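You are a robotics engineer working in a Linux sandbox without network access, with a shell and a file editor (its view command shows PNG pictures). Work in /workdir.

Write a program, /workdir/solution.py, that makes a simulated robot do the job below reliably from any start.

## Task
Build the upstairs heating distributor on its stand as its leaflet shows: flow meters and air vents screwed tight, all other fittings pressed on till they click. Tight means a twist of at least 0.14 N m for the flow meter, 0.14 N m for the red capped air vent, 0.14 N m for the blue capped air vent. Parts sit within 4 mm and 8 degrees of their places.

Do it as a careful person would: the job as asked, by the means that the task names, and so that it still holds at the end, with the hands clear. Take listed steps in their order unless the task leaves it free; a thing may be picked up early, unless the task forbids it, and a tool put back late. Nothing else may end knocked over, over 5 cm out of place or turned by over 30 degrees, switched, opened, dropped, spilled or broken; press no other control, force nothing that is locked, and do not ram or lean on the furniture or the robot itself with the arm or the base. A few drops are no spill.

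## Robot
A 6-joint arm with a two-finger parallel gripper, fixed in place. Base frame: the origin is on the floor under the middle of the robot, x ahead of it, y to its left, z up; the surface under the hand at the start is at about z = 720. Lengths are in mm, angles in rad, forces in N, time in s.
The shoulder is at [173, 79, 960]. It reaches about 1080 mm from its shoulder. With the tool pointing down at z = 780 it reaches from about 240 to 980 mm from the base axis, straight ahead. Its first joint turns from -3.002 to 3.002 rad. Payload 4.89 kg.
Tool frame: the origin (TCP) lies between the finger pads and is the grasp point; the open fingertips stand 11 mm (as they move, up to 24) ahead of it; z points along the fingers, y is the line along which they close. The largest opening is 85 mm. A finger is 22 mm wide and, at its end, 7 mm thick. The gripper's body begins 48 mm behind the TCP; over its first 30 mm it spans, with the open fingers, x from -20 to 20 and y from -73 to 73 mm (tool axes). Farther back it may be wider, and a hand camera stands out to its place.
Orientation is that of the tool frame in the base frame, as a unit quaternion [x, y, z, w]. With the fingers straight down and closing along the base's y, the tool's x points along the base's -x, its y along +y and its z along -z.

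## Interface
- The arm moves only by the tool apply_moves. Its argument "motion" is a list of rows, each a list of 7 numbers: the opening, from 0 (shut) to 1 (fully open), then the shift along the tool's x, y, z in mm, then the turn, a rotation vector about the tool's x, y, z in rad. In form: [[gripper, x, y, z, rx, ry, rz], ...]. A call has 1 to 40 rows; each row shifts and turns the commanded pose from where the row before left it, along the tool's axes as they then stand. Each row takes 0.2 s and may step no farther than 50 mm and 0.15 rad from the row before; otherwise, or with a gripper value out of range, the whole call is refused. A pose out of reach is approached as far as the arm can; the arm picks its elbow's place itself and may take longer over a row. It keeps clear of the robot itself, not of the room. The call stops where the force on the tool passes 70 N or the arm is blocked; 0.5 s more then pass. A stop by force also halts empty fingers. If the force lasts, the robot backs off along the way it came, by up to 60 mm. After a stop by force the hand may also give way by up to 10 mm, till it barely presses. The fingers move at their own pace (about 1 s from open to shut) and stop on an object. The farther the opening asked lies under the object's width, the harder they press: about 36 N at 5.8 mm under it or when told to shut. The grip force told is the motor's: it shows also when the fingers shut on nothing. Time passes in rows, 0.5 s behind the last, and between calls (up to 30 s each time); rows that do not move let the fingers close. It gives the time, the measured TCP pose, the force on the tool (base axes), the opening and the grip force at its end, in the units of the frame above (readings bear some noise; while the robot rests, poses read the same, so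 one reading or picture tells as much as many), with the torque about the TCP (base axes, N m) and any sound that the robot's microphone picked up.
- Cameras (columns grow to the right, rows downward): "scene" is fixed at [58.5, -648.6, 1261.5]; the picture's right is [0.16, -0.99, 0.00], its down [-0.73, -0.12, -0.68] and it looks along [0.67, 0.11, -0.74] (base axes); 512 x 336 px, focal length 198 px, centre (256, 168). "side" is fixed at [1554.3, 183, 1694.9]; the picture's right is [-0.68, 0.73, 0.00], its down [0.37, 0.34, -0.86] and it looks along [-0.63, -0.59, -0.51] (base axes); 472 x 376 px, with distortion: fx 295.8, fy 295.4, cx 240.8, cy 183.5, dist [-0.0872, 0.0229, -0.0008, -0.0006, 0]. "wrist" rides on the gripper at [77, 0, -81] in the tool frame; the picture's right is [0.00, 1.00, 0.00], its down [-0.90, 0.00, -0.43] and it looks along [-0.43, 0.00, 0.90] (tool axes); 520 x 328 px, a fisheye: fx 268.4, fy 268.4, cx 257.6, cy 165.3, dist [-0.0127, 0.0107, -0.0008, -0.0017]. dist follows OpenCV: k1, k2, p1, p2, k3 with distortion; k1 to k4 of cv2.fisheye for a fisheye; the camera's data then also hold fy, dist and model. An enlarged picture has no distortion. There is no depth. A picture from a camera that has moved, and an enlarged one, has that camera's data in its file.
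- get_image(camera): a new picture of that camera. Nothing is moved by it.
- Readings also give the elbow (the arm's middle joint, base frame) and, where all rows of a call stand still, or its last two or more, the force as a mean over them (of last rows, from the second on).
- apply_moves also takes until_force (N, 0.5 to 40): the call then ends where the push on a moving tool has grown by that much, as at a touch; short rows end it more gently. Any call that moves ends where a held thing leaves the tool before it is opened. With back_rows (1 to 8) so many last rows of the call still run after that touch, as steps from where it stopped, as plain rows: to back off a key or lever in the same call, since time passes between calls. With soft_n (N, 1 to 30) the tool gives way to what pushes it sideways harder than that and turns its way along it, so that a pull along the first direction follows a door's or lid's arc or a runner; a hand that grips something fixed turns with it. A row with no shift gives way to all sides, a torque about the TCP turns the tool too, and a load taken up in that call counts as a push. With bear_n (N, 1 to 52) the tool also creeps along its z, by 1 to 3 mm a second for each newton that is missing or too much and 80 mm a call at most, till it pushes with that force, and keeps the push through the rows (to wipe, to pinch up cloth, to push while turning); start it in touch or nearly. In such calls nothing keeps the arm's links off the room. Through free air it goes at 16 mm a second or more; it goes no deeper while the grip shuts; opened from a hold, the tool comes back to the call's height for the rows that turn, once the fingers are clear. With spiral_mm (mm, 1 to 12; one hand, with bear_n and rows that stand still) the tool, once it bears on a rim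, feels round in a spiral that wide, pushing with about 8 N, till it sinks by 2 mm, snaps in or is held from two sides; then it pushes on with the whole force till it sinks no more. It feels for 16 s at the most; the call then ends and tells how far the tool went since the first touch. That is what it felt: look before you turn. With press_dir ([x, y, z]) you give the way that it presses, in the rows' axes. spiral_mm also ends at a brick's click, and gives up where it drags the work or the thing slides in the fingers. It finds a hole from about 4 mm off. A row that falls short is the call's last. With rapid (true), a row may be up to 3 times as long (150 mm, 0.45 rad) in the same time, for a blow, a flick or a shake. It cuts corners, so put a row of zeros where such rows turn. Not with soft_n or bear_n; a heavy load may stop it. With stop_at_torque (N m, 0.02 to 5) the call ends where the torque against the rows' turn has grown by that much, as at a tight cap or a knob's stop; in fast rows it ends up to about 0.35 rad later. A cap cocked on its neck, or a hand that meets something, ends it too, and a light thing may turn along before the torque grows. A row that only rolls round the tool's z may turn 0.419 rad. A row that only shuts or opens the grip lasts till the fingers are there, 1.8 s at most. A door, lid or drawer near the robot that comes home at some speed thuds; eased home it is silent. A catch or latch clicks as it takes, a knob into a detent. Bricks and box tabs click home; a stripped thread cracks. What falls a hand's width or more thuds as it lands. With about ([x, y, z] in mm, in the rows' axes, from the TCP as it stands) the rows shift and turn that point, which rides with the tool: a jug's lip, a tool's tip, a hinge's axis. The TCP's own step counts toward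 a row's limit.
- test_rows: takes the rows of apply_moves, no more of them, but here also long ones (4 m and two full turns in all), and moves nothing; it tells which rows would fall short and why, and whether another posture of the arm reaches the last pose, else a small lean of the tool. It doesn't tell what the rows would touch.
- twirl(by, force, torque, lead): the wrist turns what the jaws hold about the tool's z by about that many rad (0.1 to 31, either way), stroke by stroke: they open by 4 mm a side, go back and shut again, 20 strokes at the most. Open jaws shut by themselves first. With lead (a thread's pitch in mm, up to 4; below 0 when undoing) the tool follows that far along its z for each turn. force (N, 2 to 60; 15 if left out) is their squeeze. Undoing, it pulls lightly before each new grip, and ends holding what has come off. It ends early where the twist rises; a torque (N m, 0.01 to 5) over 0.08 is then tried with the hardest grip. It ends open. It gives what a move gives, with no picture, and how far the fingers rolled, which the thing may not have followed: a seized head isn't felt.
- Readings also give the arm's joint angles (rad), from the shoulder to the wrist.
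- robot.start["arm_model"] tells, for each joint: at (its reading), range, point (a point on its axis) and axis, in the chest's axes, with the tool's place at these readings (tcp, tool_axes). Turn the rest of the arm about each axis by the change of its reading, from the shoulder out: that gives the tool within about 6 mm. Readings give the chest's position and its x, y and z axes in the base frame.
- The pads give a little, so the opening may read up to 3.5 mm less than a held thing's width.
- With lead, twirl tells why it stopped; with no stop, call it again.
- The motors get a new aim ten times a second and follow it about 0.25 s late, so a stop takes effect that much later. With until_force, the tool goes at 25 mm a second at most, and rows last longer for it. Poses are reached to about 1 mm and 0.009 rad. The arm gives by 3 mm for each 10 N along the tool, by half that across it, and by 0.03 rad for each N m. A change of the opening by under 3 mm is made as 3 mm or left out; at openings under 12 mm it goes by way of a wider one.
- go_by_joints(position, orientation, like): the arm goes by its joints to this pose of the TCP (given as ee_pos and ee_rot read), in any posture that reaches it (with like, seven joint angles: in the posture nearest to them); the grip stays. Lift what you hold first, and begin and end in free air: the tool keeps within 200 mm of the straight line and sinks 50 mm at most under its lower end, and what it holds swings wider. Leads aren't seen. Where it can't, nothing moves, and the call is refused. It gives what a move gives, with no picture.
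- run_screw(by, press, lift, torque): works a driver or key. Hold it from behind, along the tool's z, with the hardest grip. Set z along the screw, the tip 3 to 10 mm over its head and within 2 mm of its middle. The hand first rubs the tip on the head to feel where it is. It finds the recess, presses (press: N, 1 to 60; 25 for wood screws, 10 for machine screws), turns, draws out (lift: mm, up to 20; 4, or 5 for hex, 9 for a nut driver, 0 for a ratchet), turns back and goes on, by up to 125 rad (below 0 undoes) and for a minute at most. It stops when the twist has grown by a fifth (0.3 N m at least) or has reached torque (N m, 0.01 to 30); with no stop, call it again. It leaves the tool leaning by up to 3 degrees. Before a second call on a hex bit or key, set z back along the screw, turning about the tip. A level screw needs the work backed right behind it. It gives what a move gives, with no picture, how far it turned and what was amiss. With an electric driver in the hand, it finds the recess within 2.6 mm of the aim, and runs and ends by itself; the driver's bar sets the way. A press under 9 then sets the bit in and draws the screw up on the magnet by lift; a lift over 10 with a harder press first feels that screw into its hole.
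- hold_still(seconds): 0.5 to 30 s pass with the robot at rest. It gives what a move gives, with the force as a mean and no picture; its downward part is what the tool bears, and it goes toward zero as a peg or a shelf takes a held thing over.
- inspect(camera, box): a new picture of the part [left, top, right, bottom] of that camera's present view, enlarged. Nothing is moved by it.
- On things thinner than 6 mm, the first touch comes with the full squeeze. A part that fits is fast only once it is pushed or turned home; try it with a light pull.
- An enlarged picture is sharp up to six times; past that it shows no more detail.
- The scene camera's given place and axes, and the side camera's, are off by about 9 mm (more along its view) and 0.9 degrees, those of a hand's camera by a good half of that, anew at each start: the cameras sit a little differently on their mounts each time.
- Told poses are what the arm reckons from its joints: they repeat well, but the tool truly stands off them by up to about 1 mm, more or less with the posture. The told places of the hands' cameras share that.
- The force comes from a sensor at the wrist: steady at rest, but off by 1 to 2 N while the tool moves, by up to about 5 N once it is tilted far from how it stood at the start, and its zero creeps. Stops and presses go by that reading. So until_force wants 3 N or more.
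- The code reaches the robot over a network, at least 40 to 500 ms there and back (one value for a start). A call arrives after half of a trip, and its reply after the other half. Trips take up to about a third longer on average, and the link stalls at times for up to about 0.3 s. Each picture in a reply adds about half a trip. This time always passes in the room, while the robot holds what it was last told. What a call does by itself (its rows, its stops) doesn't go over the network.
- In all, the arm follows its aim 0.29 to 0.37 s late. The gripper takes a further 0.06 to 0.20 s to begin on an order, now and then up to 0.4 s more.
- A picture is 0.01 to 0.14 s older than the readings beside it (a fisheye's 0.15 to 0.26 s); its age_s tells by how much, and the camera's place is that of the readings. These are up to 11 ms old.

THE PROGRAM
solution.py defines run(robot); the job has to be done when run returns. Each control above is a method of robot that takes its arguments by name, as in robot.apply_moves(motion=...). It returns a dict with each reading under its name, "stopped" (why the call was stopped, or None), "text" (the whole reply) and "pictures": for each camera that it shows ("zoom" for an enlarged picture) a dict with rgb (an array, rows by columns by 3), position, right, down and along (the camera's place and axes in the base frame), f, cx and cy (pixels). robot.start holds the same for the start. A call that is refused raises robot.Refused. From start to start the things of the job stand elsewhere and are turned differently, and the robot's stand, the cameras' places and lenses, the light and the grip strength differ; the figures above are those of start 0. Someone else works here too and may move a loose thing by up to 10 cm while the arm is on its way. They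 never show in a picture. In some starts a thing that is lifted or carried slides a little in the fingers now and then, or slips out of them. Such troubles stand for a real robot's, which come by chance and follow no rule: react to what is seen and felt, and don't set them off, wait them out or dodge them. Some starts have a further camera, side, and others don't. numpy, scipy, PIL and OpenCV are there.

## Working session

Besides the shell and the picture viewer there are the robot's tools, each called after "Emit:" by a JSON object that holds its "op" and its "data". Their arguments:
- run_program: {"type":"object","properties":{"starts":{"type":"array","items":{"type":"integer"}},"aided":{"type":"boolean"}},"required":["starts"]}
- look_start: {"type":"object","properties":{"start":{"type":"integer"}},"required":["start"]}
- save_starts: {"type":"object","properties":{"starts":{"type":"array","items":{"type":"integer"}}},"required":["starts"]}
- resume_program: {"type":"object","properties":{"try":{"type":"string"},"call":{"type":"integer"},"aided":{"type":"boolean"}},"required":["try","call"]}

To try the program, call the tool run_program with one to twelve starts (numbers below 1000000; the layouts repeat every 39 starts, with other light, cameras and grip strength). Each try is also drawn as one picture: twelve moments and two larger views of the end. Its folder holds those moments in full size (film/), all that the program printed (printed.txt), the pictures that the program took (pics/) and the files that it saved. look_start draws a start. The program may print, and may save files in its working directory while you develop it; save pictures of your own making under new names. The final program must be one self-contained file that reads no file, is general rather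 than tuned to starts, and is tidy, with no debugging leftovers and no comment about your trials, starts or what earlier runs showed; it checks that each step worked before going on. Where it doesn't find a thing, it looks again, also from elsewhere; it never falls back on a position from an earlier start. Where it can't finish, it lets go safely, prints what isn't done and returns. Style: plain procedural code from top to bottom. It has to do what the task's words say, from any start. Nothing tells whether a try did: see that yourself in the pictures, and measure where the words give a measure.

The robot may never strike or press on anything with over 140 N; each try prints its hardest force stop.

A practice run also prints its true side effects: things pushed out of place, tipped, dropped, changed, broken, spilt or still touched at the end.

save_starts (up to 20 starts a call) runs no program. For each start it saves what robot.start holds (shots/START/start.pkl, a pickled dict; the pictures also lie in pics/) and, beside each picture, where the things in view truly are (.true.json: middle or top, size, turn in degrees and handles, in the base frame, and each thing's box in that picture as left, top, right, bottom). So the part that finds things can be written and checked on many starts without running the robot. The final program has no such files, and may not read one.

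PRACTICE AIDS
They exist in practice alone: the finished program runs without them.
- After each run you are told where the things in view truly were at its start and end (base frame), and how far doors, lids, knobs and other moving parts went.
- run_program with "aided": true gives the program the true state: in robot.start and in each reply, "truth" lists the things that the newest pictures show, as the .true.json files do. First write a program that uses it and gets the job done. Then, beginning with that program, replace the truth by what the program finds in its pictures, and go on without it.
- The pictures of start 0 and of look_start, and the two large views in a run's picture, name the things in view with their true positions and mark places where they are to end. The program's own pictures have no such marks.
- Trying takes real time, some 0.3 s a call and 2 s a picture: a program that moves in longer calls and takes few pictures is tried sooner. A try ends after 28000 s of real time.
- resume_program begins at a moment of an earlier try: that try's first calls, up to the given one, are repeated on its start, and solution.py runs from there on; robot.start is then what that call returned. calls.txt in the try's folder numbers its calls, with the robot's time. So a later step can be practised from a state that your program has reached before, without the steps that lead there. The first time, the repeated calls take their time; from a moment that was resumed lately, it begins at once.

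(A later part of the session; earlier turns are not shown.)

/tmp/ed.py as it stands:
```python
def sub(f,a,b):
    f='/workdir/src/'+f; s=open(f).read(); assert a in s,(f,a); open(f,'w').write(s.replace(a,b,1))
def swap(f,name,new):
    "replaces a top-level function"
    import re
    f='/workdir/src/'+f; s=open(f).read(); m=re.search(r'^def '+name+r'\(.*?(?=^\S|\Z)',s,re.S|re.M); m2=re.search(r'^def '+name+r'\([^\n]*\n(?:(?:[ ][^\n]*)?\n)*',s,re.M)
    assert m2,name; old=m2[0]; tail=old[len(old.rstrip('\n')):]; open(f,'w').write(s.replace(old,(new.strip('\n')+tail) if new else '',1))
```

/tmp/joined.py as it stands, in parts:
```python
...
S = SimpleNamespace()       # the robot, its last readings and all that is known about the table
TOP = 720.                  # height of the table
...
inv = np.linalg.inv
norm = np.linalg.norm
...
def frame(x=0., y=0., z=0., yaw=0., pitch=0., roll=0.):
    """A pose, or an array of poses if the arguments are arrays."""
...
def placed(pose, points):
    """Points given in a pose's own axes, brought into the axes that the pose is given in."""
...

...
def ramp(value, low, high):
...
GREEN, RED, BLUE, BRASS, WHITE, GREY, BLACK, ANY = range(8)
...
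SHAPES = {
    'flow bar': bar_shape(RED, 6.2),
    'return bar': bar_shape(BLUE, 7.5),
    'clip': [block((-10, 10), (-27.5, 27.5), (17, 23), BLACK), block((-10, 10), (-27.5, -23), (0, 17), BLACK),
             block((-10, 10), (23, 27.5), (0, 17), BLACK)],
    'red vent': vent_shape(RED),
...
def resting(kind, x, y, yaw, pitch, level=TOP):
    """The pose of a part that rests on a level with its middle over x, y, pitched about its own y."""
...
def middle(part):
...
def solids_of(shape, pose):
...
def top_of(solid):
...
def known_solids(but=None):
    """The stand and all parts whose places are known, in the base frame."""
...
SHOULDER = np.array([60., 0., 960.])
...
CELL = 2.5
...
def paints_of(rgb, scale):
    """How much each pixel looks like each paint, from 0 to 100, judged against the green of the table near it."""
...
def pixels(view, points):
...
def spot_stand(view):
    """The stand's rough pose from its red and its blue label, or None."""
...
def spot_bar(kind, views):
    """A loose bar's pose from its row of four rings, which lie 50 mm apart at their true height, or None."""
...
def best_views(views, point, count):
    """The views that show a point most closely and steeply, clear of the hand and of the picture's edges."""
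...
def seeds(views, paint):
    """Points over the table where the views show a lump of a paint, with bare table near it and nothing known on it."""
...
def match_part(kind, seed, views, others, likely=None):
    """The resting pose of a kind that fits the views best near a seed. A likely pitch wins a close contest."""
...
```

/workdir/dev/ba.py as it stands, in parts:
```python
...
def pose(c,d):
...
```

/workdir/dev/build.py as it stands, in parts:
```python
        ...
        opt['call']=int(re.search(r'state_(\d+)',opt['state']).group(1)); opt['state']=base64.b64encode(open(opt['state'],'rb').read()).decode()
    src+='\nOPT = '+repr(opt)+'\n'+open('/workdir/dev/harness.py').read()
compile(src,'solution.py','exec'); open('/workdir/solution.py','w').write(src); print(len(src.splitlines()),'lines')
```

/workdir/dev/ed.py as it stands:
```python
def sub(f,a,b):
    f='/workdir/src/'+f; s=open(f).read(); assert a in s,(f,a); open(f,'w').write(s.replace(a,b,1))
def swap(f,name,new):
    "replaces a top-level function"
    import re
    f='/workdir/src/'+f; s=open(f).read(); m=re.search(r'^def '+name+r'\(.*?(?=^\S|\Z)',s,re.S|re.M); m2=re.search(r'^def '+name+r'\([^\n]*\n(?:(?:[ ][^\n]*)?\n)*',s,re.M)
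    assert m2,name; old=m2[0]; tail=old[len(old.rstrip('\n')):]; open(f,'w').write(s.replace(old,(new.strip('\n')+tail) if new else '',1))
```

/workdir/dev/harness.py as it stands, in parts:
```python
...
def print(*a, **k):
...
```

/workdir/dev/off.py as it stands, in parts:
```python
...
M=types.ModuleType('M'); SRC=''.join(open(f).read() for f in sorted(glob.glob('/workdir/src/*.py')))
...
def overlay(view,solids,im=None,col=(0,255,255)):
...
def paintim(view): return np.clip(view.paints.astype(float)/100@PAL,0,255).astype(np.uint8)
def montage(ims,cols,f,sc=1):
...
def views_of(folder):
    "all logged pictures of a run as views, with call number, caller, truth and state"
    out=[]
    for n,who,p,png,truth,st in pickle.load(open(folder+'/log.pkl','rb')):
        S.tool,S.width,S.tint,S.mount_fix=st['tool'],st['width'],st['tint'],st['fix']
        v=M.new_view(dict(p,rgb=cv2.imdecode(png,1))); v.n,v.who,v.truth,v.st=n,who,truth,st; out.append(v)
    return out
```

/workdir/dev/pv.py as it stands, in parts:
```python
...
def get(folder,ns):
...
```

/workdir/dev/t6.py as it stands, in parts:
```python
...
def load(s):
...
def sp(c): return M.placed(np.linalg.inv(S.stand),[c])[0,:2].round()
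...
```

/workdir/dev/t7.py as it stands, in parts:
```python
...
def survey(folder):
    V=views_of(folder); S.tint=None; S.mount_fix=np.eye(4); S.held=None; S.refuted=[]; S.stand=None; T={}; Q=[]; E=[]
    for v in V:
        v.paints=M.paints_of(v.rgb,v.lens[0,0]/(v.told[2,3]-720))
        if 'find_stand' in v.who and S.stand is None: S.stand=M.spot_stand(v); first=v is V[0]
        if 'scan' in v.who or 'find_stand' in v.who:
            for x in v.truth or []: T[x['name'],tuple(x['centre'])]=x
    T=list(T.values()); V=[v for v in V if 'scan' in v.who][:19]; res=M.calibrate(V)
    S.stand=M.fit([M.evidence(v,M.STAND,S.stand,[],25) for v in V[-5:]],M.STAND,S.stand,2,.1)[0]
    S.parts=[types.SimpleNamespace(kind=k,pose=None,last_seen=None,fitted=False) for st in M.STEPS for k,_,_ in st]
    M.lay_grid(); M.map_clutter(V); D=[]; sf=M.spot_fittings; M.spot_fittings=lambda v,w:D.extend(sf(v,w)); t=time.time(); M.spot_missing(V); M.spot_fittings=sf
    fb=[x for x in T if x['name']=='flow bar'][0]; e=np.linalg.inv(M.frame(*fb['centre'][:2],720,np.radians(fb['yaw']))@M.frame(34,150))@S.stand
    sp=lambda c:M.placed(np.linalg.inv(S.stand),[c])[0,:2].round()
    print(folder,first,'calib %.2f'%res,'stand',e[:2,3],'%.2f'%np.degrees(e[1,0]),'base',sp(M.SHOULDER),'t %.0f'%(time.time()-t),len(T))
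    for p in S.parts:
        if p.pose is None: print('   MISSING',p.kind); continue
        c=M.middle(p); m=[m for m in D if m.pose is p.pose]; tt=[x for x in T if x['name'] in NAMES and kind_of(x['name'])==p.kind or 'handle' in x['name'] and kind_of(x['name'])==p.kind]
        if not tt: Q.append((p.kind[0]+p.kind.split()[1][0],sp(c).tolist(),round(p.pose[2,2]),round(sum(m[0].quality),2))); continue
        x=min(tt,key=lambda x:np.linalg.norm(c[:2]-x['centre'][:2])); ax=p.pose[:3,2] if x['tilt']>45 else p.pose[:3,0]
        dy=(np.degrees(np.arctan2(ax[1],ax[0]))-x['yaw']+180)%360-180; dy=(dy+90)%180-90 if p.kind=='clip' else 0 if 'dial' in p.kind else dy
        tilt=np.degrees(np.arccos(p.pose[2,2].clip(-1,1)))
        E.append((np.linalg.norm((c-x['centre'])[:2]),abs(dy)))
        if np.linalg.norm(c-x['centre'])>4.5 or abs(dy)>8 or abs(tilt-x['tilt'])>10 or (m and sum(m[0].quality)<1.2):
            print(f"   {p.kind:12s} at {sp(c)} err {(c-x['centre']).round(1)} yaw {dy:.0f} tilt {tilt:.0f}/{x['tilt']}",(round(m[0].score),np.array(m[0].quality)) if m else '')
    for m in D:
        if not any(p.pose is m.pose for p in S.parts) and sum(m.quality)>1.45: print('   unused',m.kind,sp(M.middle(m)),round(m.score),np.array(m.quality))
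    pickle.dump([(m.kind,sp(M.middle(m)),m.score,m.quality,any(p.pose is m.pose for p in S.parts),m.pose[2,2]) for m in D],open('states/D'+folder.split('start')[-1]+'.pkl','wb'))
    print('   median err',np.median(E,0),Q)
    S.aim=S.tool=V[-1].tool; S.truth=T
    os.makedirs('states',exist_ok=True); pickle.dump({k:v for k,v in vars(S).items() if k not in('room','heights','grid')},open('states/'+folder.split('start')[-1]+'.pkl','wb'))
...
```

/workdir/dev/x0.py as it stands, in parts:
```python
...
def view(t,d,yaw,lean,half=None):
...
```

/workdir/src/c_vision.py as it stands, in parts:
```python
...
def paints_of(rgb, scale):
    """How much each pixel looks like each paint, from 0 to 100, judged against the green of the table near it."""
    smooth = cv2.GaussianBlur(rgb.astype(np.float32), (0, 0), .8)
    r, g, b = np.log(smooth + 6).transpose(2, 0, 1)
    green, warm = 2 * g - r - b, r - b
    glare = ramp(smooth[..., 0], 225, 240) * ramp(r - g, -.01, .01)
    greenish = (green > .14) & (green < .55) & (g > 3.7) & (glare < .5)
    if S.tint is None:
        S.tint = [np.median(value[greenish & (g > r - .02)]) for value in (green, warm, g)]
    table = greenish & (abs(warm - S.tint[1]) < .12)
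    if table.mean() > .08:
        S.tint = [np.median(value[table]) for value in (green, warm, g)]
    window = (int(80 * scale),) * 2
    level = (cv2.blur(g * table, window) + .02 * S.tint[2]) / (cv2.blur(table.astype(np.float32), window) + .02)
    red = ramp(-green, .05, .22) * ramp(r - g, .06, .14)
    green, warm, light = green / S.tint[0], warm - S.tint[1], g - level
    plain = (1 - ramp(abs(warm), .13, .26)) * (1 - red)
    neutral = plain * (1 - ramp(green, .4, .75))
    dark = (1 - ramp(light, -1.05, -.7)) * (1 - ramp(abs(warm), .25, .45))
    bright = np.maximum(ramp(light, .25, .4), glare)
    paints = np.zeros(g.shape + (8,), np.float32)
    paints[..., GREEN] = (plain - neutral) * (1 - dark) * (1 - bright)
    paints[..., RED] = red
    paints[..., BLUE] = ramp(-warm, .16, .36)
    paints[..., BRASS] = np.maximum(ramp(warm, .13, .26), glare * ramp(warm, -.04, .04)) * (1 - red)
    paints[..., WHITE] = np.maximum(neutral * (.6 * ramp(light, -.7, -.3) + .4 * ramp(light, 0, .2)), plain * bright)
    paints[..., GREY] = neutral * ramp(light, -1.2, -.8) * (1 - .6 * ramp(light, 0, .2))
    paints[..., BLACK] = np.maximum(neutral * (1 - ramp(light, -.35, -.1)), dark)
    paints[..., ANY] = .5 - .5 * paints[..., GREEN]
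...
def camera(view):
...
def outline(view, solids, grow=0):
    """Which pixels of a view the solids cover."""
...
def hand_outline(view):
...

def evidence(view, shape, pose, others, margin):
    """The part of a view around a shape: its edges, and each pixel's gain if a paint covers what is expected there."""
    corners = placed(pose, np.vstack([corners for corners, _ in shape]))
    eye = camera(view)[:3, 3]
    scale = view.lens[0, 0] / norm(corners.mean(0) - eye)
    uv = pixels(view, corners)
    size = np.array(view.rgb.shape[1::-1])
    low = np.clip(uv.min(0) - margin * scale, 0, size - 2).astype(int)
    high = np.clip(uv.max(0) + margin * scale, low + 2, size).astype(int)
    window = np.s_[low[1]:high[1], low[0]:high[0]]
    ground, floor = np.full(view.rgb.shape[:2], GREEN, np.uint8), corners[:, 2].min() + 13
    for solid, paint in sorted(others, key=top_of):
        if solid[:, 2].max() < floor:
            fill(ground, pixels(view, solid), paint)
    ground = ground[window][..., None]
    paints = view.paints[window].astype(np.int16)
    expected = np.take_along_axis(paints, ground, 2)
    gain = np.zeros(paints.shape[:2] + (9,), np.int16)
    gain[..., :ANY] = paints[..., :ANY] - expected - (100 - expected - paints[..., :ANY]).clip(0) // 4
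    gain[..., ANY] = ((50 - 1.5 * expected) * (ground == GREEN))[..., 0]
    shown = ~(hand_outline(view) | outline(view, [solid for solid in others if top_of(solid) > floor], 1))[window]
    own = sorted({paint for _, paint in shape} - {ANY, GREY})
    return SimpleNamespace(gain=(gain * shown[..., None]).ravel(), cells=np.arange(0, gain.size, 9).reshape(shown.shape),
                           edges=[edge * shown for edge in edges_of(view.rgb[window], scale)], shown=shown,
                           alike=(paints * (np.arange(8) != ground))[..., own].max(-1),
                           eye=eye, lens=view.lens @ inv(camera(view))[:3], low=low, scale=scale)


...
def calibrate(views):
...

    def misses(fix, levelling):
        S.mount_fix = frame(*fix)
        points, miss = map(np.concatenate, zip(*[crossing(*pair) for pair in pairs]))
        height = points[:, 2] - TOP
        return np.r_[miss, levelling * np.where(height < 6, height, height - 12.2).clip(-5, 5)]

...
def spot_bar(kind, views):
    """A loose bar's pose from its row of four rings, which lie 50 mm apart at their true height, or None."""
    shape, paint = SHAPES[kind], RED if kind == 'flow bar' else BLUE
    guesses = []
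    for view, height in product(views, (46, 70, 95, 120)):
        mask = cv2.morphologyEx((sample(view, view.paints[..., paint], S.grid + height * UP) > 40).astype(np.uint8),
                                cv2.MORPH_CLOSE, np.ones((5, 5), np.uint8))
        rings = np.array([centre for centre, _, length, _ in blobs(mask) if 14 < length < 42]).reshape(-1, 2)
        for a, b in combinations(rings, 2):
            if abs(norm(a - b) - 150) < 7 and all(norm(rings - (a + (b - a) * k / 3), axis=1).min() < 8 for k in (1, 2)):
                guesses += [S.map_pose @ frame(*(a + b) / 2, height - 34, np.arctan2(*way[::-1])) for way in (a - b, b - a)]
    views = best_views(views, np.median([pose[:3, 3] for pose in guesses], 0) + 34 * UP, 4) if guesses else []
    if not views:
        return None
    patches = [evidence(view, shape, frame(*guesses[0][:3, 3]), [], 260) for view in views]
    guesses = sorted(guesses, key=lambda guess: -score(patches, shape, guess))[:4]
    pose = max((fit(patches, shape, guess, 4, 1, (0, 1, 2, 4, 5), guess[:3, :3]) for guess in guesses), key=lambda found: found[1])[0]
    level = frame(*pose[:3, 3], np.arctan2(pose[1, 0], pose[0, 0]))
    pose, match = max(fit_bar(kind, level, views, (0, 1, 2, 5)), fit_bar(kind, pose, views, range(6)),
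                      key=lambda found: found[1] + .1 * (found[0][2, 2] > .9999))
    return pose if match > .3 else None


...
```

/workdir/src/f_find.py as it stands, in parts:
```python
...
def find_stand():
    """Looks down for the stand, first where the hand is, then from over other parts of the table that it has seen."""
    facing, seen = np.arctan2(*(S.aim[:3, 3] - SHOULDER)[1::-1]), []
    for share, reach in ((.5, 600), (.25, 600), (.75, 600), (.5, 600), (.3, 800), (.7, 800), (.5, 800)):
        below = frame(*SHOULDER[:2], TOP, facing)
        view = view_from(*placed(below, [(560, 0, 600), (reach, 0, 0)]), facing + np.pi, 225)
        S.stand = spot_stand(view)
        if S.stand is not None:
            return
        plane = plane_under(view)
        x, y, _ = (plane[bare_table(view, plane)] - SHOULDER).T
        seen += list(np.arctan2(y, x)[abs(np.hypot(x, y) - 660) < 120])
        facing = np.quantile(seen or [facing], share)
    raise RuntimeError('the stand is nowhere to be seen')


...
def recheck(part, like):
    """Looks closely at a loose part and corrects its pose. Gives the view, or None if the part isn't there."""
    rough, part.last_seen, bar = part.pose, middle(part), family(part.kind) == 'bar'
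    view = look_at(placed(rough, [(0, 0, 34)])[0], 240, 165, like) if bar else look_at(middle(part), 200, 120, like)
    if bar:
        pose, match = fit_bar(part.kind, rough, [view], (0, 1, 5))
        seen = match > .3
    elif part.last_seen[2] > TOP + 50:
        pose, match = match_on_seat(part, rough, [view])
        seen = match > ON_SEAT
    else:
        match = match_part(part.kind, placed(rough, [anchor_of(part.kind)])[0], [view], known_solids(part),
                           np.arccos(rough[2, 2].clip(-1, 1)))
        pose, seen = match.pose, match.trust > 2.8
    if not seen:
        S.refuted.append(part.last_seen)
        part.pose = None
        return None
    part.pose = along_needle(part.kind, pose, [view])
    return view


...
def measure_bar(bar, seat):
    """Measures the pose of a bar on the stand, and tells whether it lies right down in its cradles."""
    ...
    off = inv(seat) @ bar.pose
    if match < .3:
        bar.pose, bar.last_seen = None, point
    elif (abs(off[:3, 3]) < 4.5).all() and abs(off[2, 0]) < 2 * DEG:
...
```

View /workdir/view/a.png

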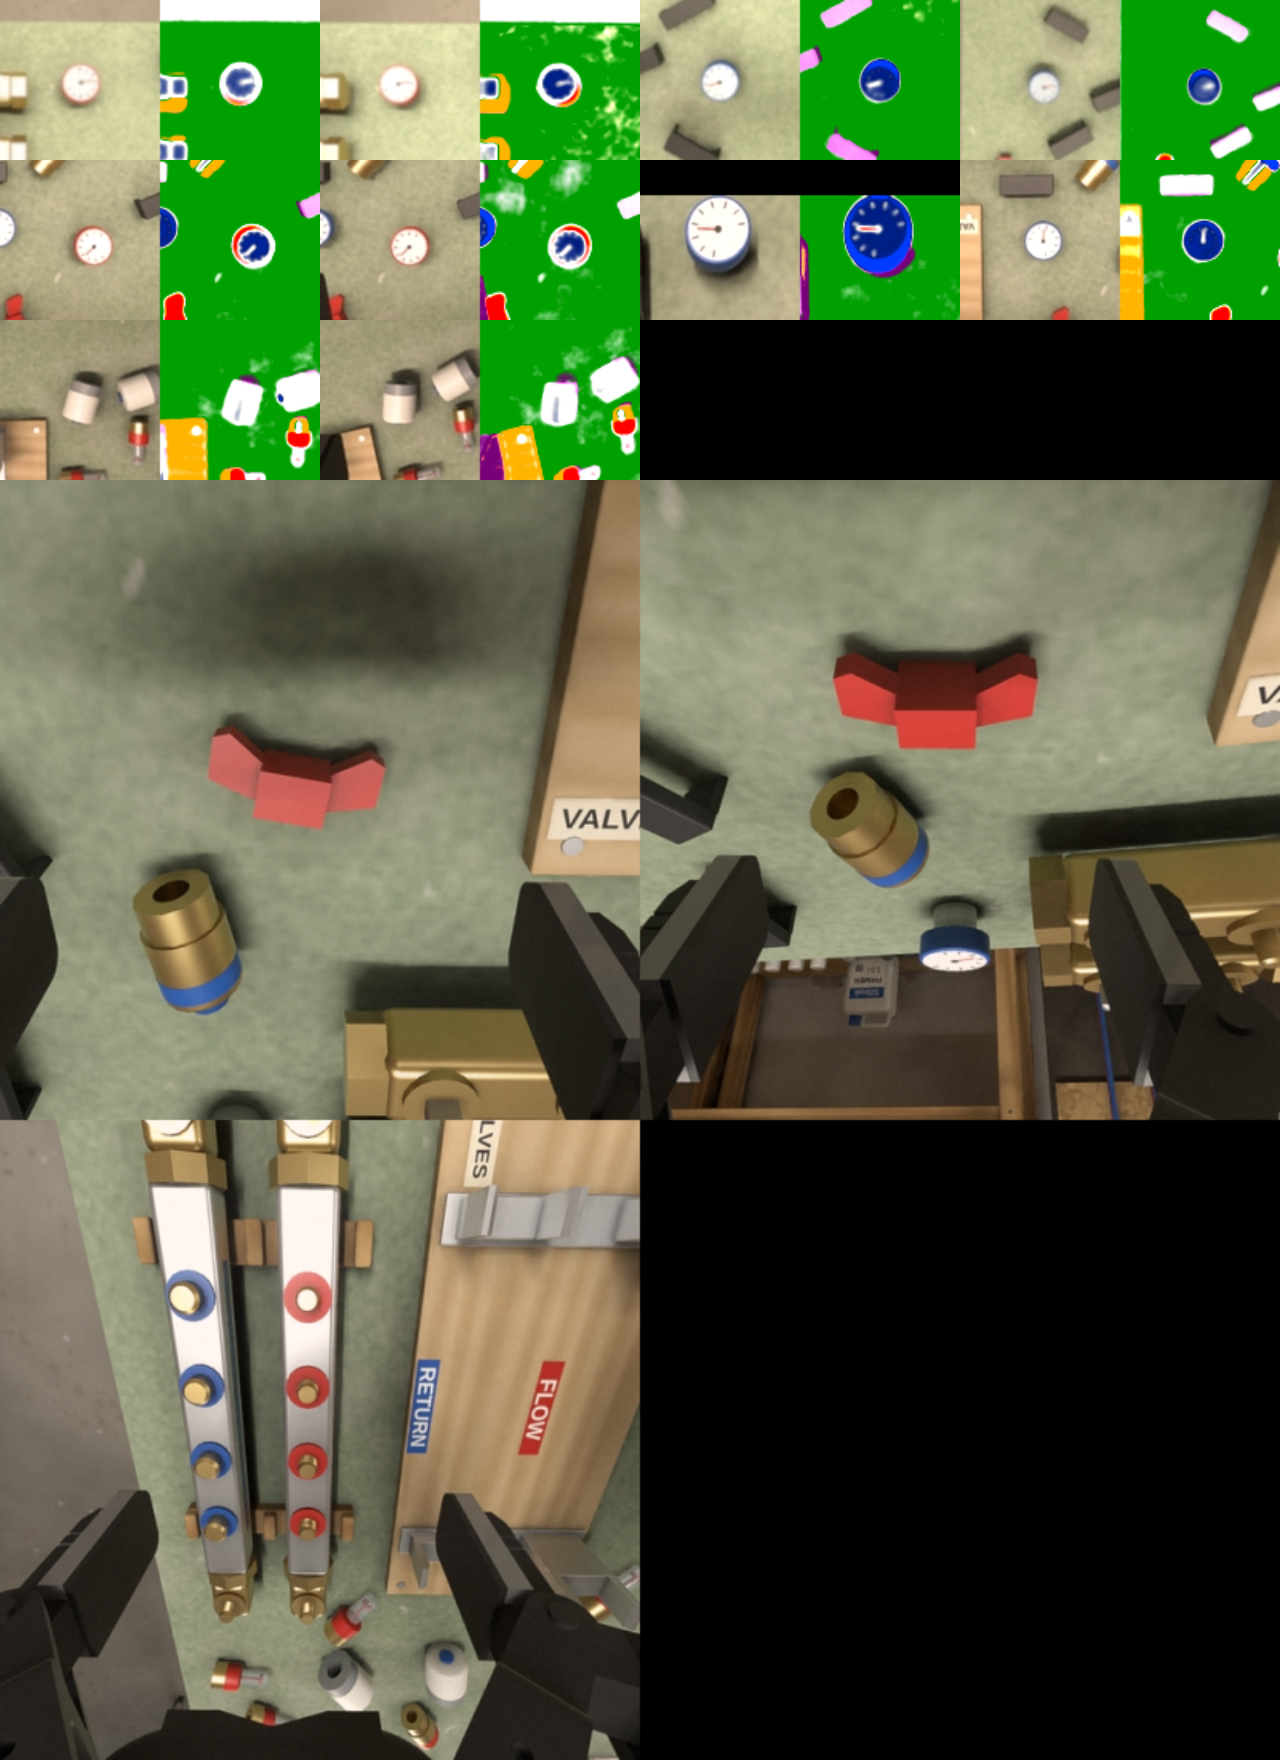

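```bash
cd /workdir; python - <<'E'
import sys; sys.path.insert(0,'/workdir/dev')
from ed import *
sub('c_vision.py','''    green, warm, light = green / S.tint[0], warm - S.tint[1], g - level
''','''    green, light = green / S.tint[0], g - level
    bright = np.maximum(ramp(light, .25, .4), glare)
    faded = S.tint[1] * (1 - bright)        # a colour cast fades where the picture is bright
    warm = warm - warm.clip(np.minimum(faded, S.tint[1]), np.maximum(faded, S.tint[1]))
''')
sub('c_vision.py','''    bright = np.maximum(ramp(light, .25, .4), glare)
    paints = np''','''    paints = np''')
s=open('/workdir/dev/t7.py').read()
s=s.replace("""    print('   median err',np.median(E,0),Q)""","""    print('   err',np.median(E,0),'min trust',min((round(m.trust,2),m.kind) for m in D if any(p.pose is m.pose for p in S.parts)),'odd',[q for q in Q if q[2]!=('d'==q[0][1])])""")
open('/workdir/dev/t7.py','w').write(s)
E
ls -d runs/01[4-9]* | tr '\n' ' '; (python dev/t7.py runs/022_start{17,20,21,23} runs/019_start{0,2,3} runs/017_start{4,6} > /tmp/o1.txt &  python dev/t7.py runs/022_start{29,30,35,37} runs/019_start{8,9,13} runs/014_start{5,7} > /tmp/o2.txt; wait) 2>&1 | tail -3; cat /tmp/o1.txt /tmp/o2.txt | sed 's/np.float64//g; s/True calib//; s/runs.//' | cut -c1-150
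```

```text
runs/014_start0 runs/014_start1 runs/014_start10 runs/014_start11 runs/014_start2 runs/014_start3 runs/014_start4 runs/014_start5 runs/014_start6 runs/014_start7 runs/014_start8 runs/014_start9 runs/015_start0 runs/015_start3 runs/015_start6 runs/015_start9 runs/016_start3 runs/017_start0 runs/017_start2 runs/017_start3 runs/017_start4 runs/017_start6 runs/017_start9 runs/018_start0 runs/019_start0 runs/019_start13 runs/019_start2 runs/019_start3 runs/019_start8 runs/019_start9     return np.asarray(points, float) @ np.swapaxes(pose[..., :3, :3], -1, -2) + pose[..., None, :3, 3]
                                                   ~~~~^^^^^^^^^^^^^
TypeError: 'NoneType' object is not subscriptable
022_start17  0.32 stand [-1.49  1.35] -0.16 base [-109.  696.] t 25 16
   return bar   at [ -34. -214.] err [-2.1 -0.5  3.9] yaw 0 tilt 0/0 
   err [1.5  0.62] min trust ((3.21), 'clip') odd []
022_start20  0.40 stand [-0.39  2.39] -0.08 base [-159.  696.] t 23 16
   unused red handle [ 450. -207.] 897 [0.51 0.96]
   err [1.87 0.3 ] min trust ((3.23), 'clip') odd []
022_start21  0.34 stand [-0.42 -0.11] -0.09 base [-259.  597.] t 23 16
   err [0.96 0.57] min trust ((3.18), 'clip') odd []
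022_start23  0.31 stand [ 0.18 -0.15] -0.10 base [-209.  647.] t 24 16
   err [0.95 0.67] min trust ((3.25), 'clip') odd []
019_start0  0.38 stand [-1.72 -0.21] 0.12 base [   7. -717.] t 23 16
   return bar   at [ -34. -214.] err [0.8 1.6 4.4] yaw 0 tilt 0/0 
   err [1.72 0.93] min trust ((3.02), 'clip') odd []
019_start2  0.34 stand [-0.34  0.96] -0.06 base [-109.  647.] t 26 16
   return bar   at [ -34. -214.] err [ 0.4 -0.5  4.6] yaw -0 tilt 0/0 
   err [0.79 1.05] min trust ((3.53), 'blue vent') odd []
019_start3  0.30 stand [-1.4   0.11] -0.04 base [-57. 647.] t 26 16
   err [1.53 0.97] min trust ((3.24), 'clip') odd []
017_start4  0.36 stand [ 0.26 -0.49] 0.06 base [-251. -599.] t 24 16
   return bar   at [ -34. -213.] err [-0.8 -0.2  4.5] yaw -0 tilt 0/0 
   actuator     at [142. 123.] err [-0.2 -0.7  0. ] yaw 90 tilt 90/91 (2301, array([0.74, 1.  ]))
   unused red handle [ 450. -207.] 894 [0.5  0.96]
   unused red handle [ 450. -139.] 844 [0.49 0.97]
   err [1.04 0.95] min trust ((3.18), 'clip') odd []
017_start6  0.29 stand [-0.64  0.14] -0.03 base [-58. 647.] t 27 16
   return bar   at [ -34. -214.] err [-0.6 -0.8  4.6] yaw 0 tilt 0/0 
   err [0.86 0.54] min trust ((3.36), 'clip') odd []
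022_start29  0.32 stand [0.8  0.81] 0.06 base [-58. 698.] t 25 16
   meter        at [436. -85.] err [ 0.6 -0.2  0. ] yaw 84 tilt 90/91 (986, array([0.65, 0.87]))
   err [1.17 0.55] min trust ((2.73), 'clip') odd []
022_start30  0.36 stand [0.07 1.42] -0.12 base [-160.  697.] t 26 16
   err [0.99 0.87] min trust ((3.61), 'blue vent') odd []
```

```bash
cd /workdir; cat > /tmp/a.py <<'E'
import sys; sys.path.insert(0,'dev')
from t6 import *
from pv import get
ims=[]
V=get('runs/022_start35',lambda n,w:'find_stand' in w); v=V[0]; S.tint=None; v.paints=M.paints_of(v.rgb,v.lens[0,0]/(v.told[2,3]-720)); print(S.tint,len(V))
q=M.quality; M.quality=lambda *a:(print(q(*a)),q(*a))[1]; print(M.spot_stand(v)); M.quality=q
ims+=[v.rgb[...,::-1],paintim(v)]
V=get('runs/022_start29',lambda n,w:'scan' in w); load('29'); P=M.placed(S.stand,[(436,-85,13)]); p=min(S.parts,key=lambda p:np.linalg.norm(M.middle(p)-P[0])); r=[]
for v in M.best_views(V,P[0],3):
    u=M.pixels(v,P)[0].astype(int); r.append(np.hstack([np.pad(i,((50,50),(50,50),(0,0)))[u[1]:u[1]+100,u[0]:u[0]+100] for i in (v.rgb[...,::-1],overlay(v,M.solids_of(M.SHAPES['meter'],p.pose)),paintim(v))]))
ims.append(cv2.resize(np.vstack(r),None,fx=1.4,fy=1.4))
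montage(ims,3,'view/a.png',.9)
E
python /tmp/a.py
```

```text
[np.float32(0.44815612), np.float32(0.40715122), np.float32(4.479496)] 1
None
```

View /workdir/view/a.png

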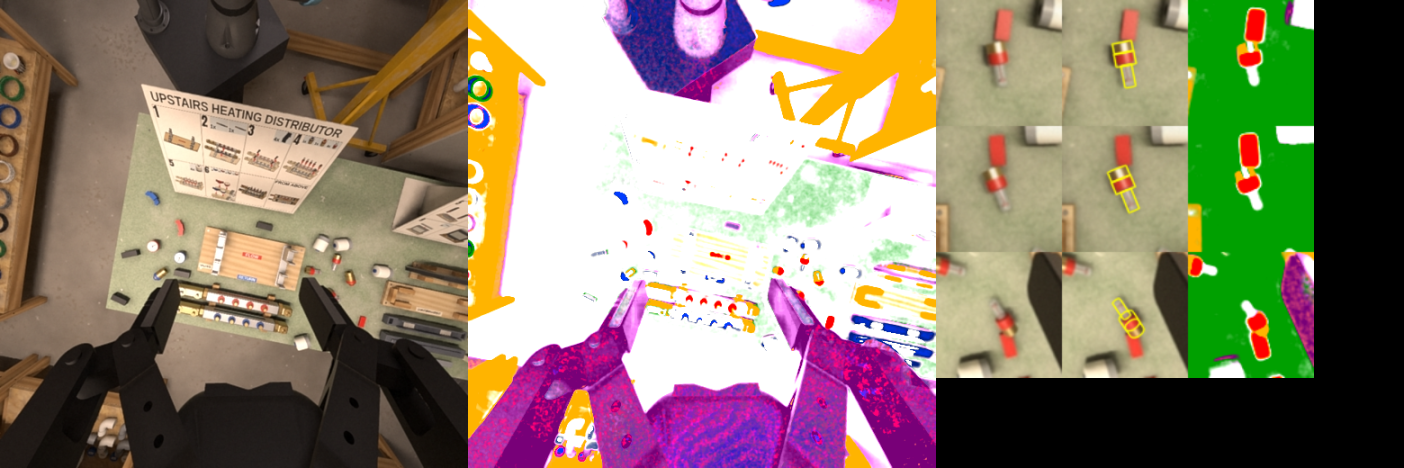

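```bash
cd /workdir; cat > /tmp/a.py <<'E'
import sys; sys.path.insert(0,'dev')
from off import *
from scipy.ndimage import gaussian_filter1d
for f in sorted(glob.glob('runs/014*')+glob.glob('runs/022*')+['runs/019_start13','runs/020_start18']):
    L=pickle.load(open(f+'/log.pkl','rb'))
    if not L: continue
    rgb=cv2.imdecode(L[0][3],1); r,g,b=np.log(cv2.GaussianBlur(rgb.astype(np.float32),(0,0),.8)+6).transpose(2,0,1)
    green,warm=2*g-r-b,r-b; m=(green>.14)&(green<.55)&(g>3.7)
    h=gaussian_filter1d(np.histogram(warm[m],np.arange(-.5,1.2,.02))[0]/m.size*100,1.5); pk=[(round(-.49+.02*i,2),round(h[i],1)) for i in range(1,len(h)-1) if h[i]>h[i-1] and h[i]>=h[i+1] and h[i]>.1]
    print(f[5:],np.array(L[-1][5]['tint']),str(pk).replace('np.float64',''))
E
python /tmp/a.py; ls shots | wc -l
```

```text
014_start0 [0.25 0.1  5.12] [(0.11, (3.3)), (0.43, (0.4)), (0.63, (0.6))]
014_start1 [0.28 0.18 4.88] [(0.17, (3.6)), (0.47, (0.4)), (0.71, (0.6))]
014_start10 [0.24 0.22 4.82] [(0.23, (3.7)), (0.75, (0.4))]
014_start11 [0.23 0.14 5.14] [(0.13, (3.8)), (0.69, (0.5))]
014_start2 [0.25 0.14 4.85] [(0.13, (3.5)), (0.45, (0.1)), (0.69, (0.5))]
014_start3 [0.26 0.13 5.  ] [(0.13, (3.4)), (0.43, (0.1)), (0.67, (0.4))]
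014_start4 [0.23 0.08 5.02] [(0.09, (2.9)), (0.53, (0.5)), (0.67, (0.6))]
014_start5 [0.27 0.06 4.94] [(0.05, (3.8)), (0.35, (0.3)), (0.63, (0.6))]
014_start6 [0.24 0.22 4.86] [(0.23, (3.4)), (0.85, (0.4))]
014_start7 [0.24 0.14 5.  ] [(-0.01, (3.6)), (0.57, (0.6))]
014_start8 [0.29 0.19 4.97] [(0.19, (4.1)), (0.47, (0.5)), (0.63, (0.4))]
014_start9 [0.23 0.18 4.95] [(0.17, (3.6)), (0.71, (0.4))]
019_start13 [0.2  0.17 5.01] [(0.17, (3.3)), (0.75, (0.4))]
022_start17 [0.26 0.11 5.1 ] [(0.11, (3.3)), (0.41, (0.2)), (0.67, (0.6))]
022_start20 [0.24 0.17 4.83] [(0.17, (3.0)), (0.75, (0.4))]
022_start21 [0.3  0.09 4.72] [(0.09, (3.3)), (0.37, (0.4)), (0.63, (0.4))]
022_start23 [0.26 0.14 4.84] [(0.15, (2.5)), (0.63, (0.4))]
022_start29 [0.27 0.28 5.12] [(0.27, (3.3)), (0.51, (0.4)), (0.85, (0.5))]
022_start30 [0.23 0.01 4.88] [(0.01, (2.7)), (0.59, (0.4))]
022_start35 [0.21 0.3  4.94] [(0.29, (3.0)), (0.91, (0.3))]
022_start37 [0.24 0.11 4.98] [(0.09, (3.0)), (0.69, (0.6))]
51
```

```bash
cd /workdir; python - <<'E'
import sys; sys.path.insert(0,'/workdir/dev')
from ed import *
sub('c_vision.py','''    if S.tint is None:
        S.tint = [np.median(value[greenish & (g > r - .02)]) for value in (green, warm, g)]
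    table = greenish & (abs(warm - S.tint[1]) < .12)
''','''    if S.tint is None:      # the table is the coolest of all that is greenish
        S.tint = [.25, np.quantile(np.append(warm[greenish], .15), .3), 5]
    table = greenish & (abs(warm - S.tint[1]) < .12)
''')
sub('f_find.py','''        below = frame(*SHOULDER[:2], TOP, facing)
''','''        below, S.tint = frame(*SHOULDER[:2], TOP, facing), None
''')
E
(python dev/t7.py runs/022_start{35,37} runs/014_start{1,10,11,7} > /tmp/o1.txt &  python dev/t7.py runs/019_start{8,9,13} runs/014_start{5,0} runs/022_start29 > /tmp/o2.txt; wait) 2>&1 | tail -3; cat /tmp/o1.txt /tmp/o2.txt | sed 's/np.float64//g; s/True calib//; s/runs.//' | cut -c1-150
```

```text
    points, miss = map(np.concatenate, zip(*[crossing(*pair) for pair in pairs]))
    ^^^^^^^^^^^^
ValueError: not enough values to unpack (expected 2, got 0)
022_start35  0.27 stand [-0.61  0.35] -0.10 base [-209.  647.] t 28 16
   flow bar     at [ -34. -151.] err [-0.4 -0.6  4.5] yaw -0 tilt 0/0 
   actuator     at [494. 219.] err [-92.7 140.5   0. ] yaw 1 tilt 90/91 (2023, array([0.76, 0.73]))
   unused red handle [ 451. -208.] 910 [0.54 0.95]
   err [0.95 0.8 ] min trust ((2.64), 'actuator') odd []
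022_start37  0.31 stand [-1.16  0.48] -0.13 base [-208.  647.] t 24 16
   MISSING return bar
   err [1.39 0.73] min trust ((3.18), 'clip') odd []
014_start1  0.27 stand [-0.17  0.76] -0.03 base [-108.  648.] t 24 16
   err [0.88 1.09] min trust ((3.15), 'clip') odd []
014_start10  0.37 stand [-0.76  2.11] 0.12 base [-156.  596.] t 22 16
   meter        at [ 416. -215.] err [-2.2  1.7  0. ] yaw 82 tilt 90/91 (1378, array([0.76, 0.82]))
   err [2.04 0.56] min trust ((3.37), 'clip') odd []
014_start11  0.31 stand [0.72 0.64] -0.03 base [-159.  547.] t 25 16
   return bar   at [ -34. -214.] err [-0.  -0.2  4.9] yaw 0 tilt 0/0 
   err [0.74 0.95] min trust ((3.42), 'meter') odd []
019_start8  0.33 stand [-0.12 -0.23] -0.08 base [-109.  598.] t 23 16
   return bar   at [ -33. -214.] err [ 0.5 -0.   4.5] yaw 0 tilt 0/0 
   err [1.13 0.77] min trust ((3.24), 'clip') odd [('rh', [-242.0, 92.0], 1, (1.79))]
019_start9  0.35 stand [-0.09  1.08] -0.02 base [-58. 647.] t 24 16
   flow bar     at [ -34. -150.] err [-0.3  0.8  5. ] yaw -0 tilt 0/0 
   err [1.47 0.52] min trust ((3.46), 'meter') odd []
019_start13  0.29 stand [-0.    0.29] -0.06 base [-209.  647.] t 22 16
   err [0.68 0.53] min trust ((3.3), 'clip') odd []
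014_start5  0.31 stand [0.52 1.08] -0.17 base [-260.  596.] t 19 16
   err [1.11 0.81] min trust ((3.0), 'clip') odd []
014_start0  0.32 stand [-2.07 -0.38] 0.12 base [   8. -717.] t 21 16
   flow bar     at [ -34. -150.] err [0.7 2.  4.2] yaw 0 tilt 0/0 
   err [1.6  0.36] min trust ((3.04), 'clip') odd []
022_start29  0.32 stand [0.8  0.81] 0.06 base [-58. 698.] t 24 16
   meter        at [436. -85.] err [ 0.6 -0.2  0. ] yaw 84 tilt 90/91 (986, array([0.65, 0.87]))
   err [1.17 0.55] min trust ((2.73), 'clip') odd []
```

```bash
cd /workdir; sed -i "s/if np.linalg.norm(c-x\['centre'\])>4.5 or/if np.linalg.norm(c-x['centre'])>(7 if 'bar' in p.kind else 4.5) or/" dev/t7.py; cat > /tmp/a.py <<'E'
import sys; sys.path.insert(0,'dev')
from t6 import *
from pv import get
ims=[]
def crop(V,q,h=50,n=3,sol=None):
    P=M.placed(S.stand,[q])
    for v in M.best_views(V,P[0],n):
        u=M.pixels(v,P)[0].astype(int); ims.append(cv2.resize(np.hstack([np.pad(i,((h,h),(h,h),(0,0)))[u[1]:u[1]+2*h,u[0]:u[0]+2*h] for i in (v.rgb[...,::-1] if sol is None else overlay(v,sol),paintim(v))]),(400,200)))
V=get('runs/022_start35',lambda n,w:'scan' in w); load('35')
for p in S.parts:
    if p.kind=='actuator': p.pose=None
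for seed in M.seeds(V,M.WHITE):
    near=M.best_views(V,seed,3)
    if near and sp(seed)[0]>100:
        m=M.match_part('actuator',seed,near,M.known_solids()); print(sp(seed),round(m.score),round(m.trust,2),np.array(m.quality),m.pose[2,2].round(1))
print([(sp(x['centre'])) for x in S.truth if 'actu' in x['name']])
crop(V,(494,219,20)); crop(V,(326,185,20)); 
V=get('runs/022_start37',lambda n,w:'scan' in w); load('37'); crop(V,(0,-213,46),110)
fb=M.fit_bar; M.fit_bar=lambda *a:(lambda r:(print(sp(r[0][:3,3]),r[0][2,3].round(1),r[1]),r)[1])(fb(*a)); M.spot_bar('return bar',V)
montage(ims,3,'view/a.png')
E
python /tmp/a.py
```

```text
[ 245. -262.] 2408 0.0 [0.79 0.59] 0.0
[ 470. -252.] 1696 0.0 [0.62 0.62] 0.0
[ 408. -195.] -923 0.0 [-0.42  0.86] 1.0
[ 500. -190.] 492 0.0 [0.13 0.74] 0.0
[ 533. -190.] 764 0.0 [0.14 0.76] 0.0
[ 500. -138.] 1014 2.76 [0.38 0.8 ] 0.0
[ 560. -127.] 1263 2.73 [0.3  0.73] 0.0
[ 410. -120.] -1135 0.0 [-0.55  0.92] 1.0
[ 608. -112.] 1661 3.07 [0.48 0.79] 0.0
[ 525. -100.] 681 0.0 [0.14 0.83] 0.0
[110. -72.] -225 0.0 [-0.25  0.86] 0.0
[168. -70.] 63 0.0 [-0.06  0.96] 0.0
[560. -68.] 1047 2.61 [0.32 0.74] 0.0
[510. -55.] -275 0.0 [-0.2  0.9] 1.0
[663. -55.] 913 0.0 [0.19 0.78] 0.0
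[108.  -8.] -212 0.0 [-0.18  0.91] 0.0
[415.  18.] 1568 3.68 [0.85 0.91] 0.0
[460.  52.] 2468 3.72 [0.82 0.95] 0.0
[170.  70.] 1352 3.8 [0.83 0.98] 0.0
[223. 103.] 2363 3.75 [0.8  0.98] 0.0
[295. 115.] 2639 3.67 [0.82 0.93] 0.0
[368. 122.] -898 0.0 [-0.34  0.8 ] 0.0
[403. 138.] -824 0.0 [-0.35  0.77] 1.0
[435. 150.] -843 0.0 [-0.35  0.77] 1.0
[375. 160.] 0 0.0 [0. 0.] 0.0
[472. 173.] 2023 3.22 [0.76 0.73] 0.0
[375. 195.] -917 0.0 [-0.45  0.85] 1.0
[418. 220.] -966 0.0 [-0.45  0.85] 1.0
[488. 220.] 2489 0.0 [0.78 0.33] 0.0
[490. 367.] 4091 0.0 [0.87 0.35] 0.0
[array([297., 117.]), array([225., 103.]), array([460.,  54.]), array([ 246., -260.])]
[   1. -214.] 732.7 0.2922135687088958
[   1. -216.] 733.0 0.291766425868593
```

View /workdir/view/a.png

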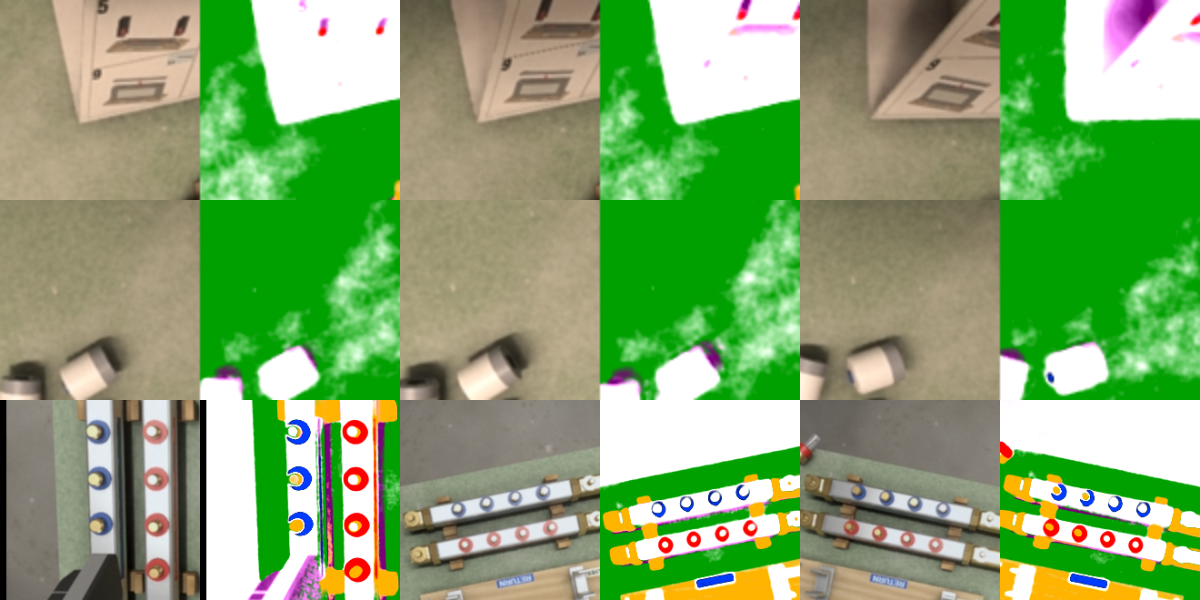

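```bash
cd /workdir; python - <<'E'
import sys; sys.path.insert(0,'/workdir/dev')
from ed import *
sub('c_vision.py','''def evidence(view''','''def beyond_table(view):
    """Which pixels of a view look past the table's edge."""
    plane = (view.lens @ (inv(camera(view)) @ S.map_pose)[:3])[:, [0, 1, 3]] * (CELL, CELL, 1)
    return cv2.warpPerspective(S.table.astype(np.uint8), plane, view.rgb.shape[1::-1]) == 0


def evidence(view''')
sub('c_vision.py','''    shown = ~(hand_outline(view) | outline(view, [solid for solid in others if top_of(solid) > floor], 1))[window]
''','''    if others:
        unknown = beyond_table(view)[window] & (ground[..., 0] == GREEN)
        gain[unknown, WHITE:], paints[unknown] = 0, 0
    shown = ~(hand_outline(view) | outline(view, [solid for solid in others if top_of(solid) > floor], 1))[window]
''')
sub('c_vision.py',"ramp(green, .4, .75)","ramp(green, .35, .7)")
sub('c_vision.py',"return pose if match > .3 else None","return pose if match > .17 else None")
sub('f_find.py',"seen = match > .3","seen = match > .2")
sub('f_find.py',"    if match < .3:\n        bar.pose","    if match < .2:\n        bar.pose")
sub('c_vision.py','''    def misses(fix''','''    if not pairs:
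        return np.inf

    def misses(fix''')
E
(python dev/t7.py runs/022_start{35,37,17,20,21} runs/014_start{1,10,11} runs/017_start{4,6} > /tmp/o1.txt &  python dev/t7.py runs/019_start{0,2,3,8,9,13} runs/014_start5 runs/022_start{29,23,30} > /tmp/o2.txt; wait) 2>&1 | tail -3; cat /tmp/o1.txt /tmp/o2.txt | sed 's/np.float64//g; s/True calib.*//; s/runs.//' | cut -c1-150 | tr '\n' ' ' | sed 's/ 0\([12]\)/\n0\1/g; s/  */ /g'
```

```text
022_start35 actuator at [ 245. -264.] err [ 2.3 -2.9 0. ] yaw -90 tilt 90/91 (1657, array([0.49, 0.85])) unused red handle [ 451. -208.] 873 [0.51 0.94] err [0.77 0.73] min trust ((3.19), 'actuator') odd []
022_start37 err [1.22 0.74] min trust ((3.06), 'clip') odd []
022_start17 err [1.77 0.62] min trust ((3.02), 'clip') odd []
022_start20 err [1.72 0.6 ] min trust ((3.18), 'clip') odd []
022_start21 err [1.03 0.64] min trust ((3.03), 'clip') odd []
014_start1 err [0.88 1.13] min trust ((3.02), 'clip') odd []
014_start10 meter at [ 416. -215.] err [-2.2 1.7 0. ] yaw 82 tilt 90/91 (1365, array([0.75, 0.82])) err [2.06 0.56] min trust ((3.38), 'clip') odd []
014_start11 actuator at [287. 196.] err [-1.8 1.6 0. ] yaw 177 tilt 90/91 (1581, array([0.52, 0.99])) err [0.77 1.13] min trust ((3.37), 'clip') odd []
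017_start4 actuator at [141. 122.] err [-0.6 -0.7 0. ] yaw 90 tilt 90/91 (2211, array([0.71, 1. ])) unused red handle [ 450. -209.] 879 [0.5 0.96] err [1.04 0.67] min trust ((3.05), 'clip') odd []
017_start6 err [0.87 0.54] min trust ((3.24), 'clip') odd []
019_start0 err [1.65 1.09] min trust ((2.88), 'clip') odd []
019_start2 err [0.72 0.64] min trust ((3.42), 'clip') odd []
019_start3 err [1.53 0.95] min trust ((3.19), 'clip') odd []
019_start8 err [1.06 0.84] min trust ((3.12), 'clip') odd [('rh', [-242.0, 92.0], 1, (1.79))]
019_start9 err [1.52 0.71] min trust ((3.44), 'meter') odd []
019_start13 err [0.71 0.58] min trust ((3.2), 'clip') odd []
014_start5 err [1.19 0.87] min trust ((2.81), 'clip') odd []
022_start29 clip at [ 560. -109.] err [595.2 538.7 0.5] yaw -66 tilt 0/0 (1100, array([0.45, 0.77])) meter at [436. -85.] err [ 0.6 -0.2 0. ] yaw 84 tilt 90/91 (944, array([0.64, 0.87])) err [1.14 0.85] min trust ((2.23), 'clip') odd []
022_start23 err [1.08 0.67] min trust ((3.13), 'clip') odd []
022_start30 err [1.12 0.94] min trust ((3.54), 'clip') odd [] 
```

```bash
cd /workdir; cat > /tmp/a.py <<'E'
import sys; sys.path.insert(0,'dev')
from t6 import *
from pv import get
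for f in ('022_start29','019_start0','014_start5','022_start17','022_start35','019_start9'):
    V=get('runs/'+f,lambda n,w:'scan' in w); load(f.split('start')[1]); A=[];B=[]
    for x in S.truth:
        if 'clip' in x['name']:
            pose=M.resting('clip',*x['centre'][:2],np.radians(x['yaw']),0)
            for v in M.best_views(V,np.array(x['centre']),3):
                r,g,b=np.log(cv2.GaussianBlur(v.rgb.astype(np.float32),(0,0),.8)+6).transpose(2,0,1); m=M.outline(v,M.solids_of(M.SHAPES['clip'][:1],pose)).astype(np.uint8)
                k=lambda n:np.ones((n,n),np.uint8); ins=cv2.erode(m,k(3))>0; ring=(cv2.dilate(m,k(41))>0)&~(cv2.dilate(m,k(7))>0); g0,w0,l0=[np.median(a[ring]) for a in (2*g-r-b,r-b,g)]
                F=np.dstack([(2*g-r-b)/g0,r-b-w0,g-l0]); A.append(F[ins]); B.append(F[ring&(g-l0<-.2)&(F[...,0]>.3)])
    A,B=np.vstack(A),np.vstack(B); q=lambda a:np.quantile(a,[.1,.5,.9],axis=0).T.ravel(); print(f,'clip',q(A),'shadow',q(B),len(B))
E
python /tmp/a.py
```

```text
022_start29 clip [ 0.12  0.19  0.56 -0.06 -0.05 -0.02 -0.75 -0.54 -0.42] shadow [ 0.43  0.91  1.09 -0.02  0.02  0.09 -1.3  -0.48 -0.23] 2804
019_start0 clip [ 0.07  0.14  0.56 -0.08 -0.06 -0.03 -0.74 -0.56 -0.43] shadow [ 0.88  1.1   1.54  0.    0.04  0.42 -0.73 -0.32 -0.21] 1468
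014_start5 clip [ 0.08  0.15  0.57 -0.1  -0.08 -0.05 -0.84 -0.74 -0.47] shadow [ 0.38  0.94  1.11 -0.01  0.01  0.05 -1.43 -0.41 -0.22] 3756
022_start17 clip [ 0.08  0.13  0.5  -0.09 -0.08 -0.04 -0.8  -0.69 -0.47] shadow [ 0.77  1.    1.1  -0.01  0.    0.05 -0.67 -0.26 -0.21] 2885
022_start35 clip [-0.21 -0.13  0.24 -0.09 -0.07 -0.03 -0.89 -0.63 -0.26] shadow [ 0.86  1.    1.43 -0.02  0.03  0.38 -1.3  -0.41 -0.22] 3203
019_start9 clip [-0.1  -0.    0.38 -0.09 -0.07 -0.04 -0.81 -0.69 -0.45] shadow [ 0.88  1.02  1.12 -0.01  0.01  0.06 -0.7  -0.33 -0.22] 3231
```

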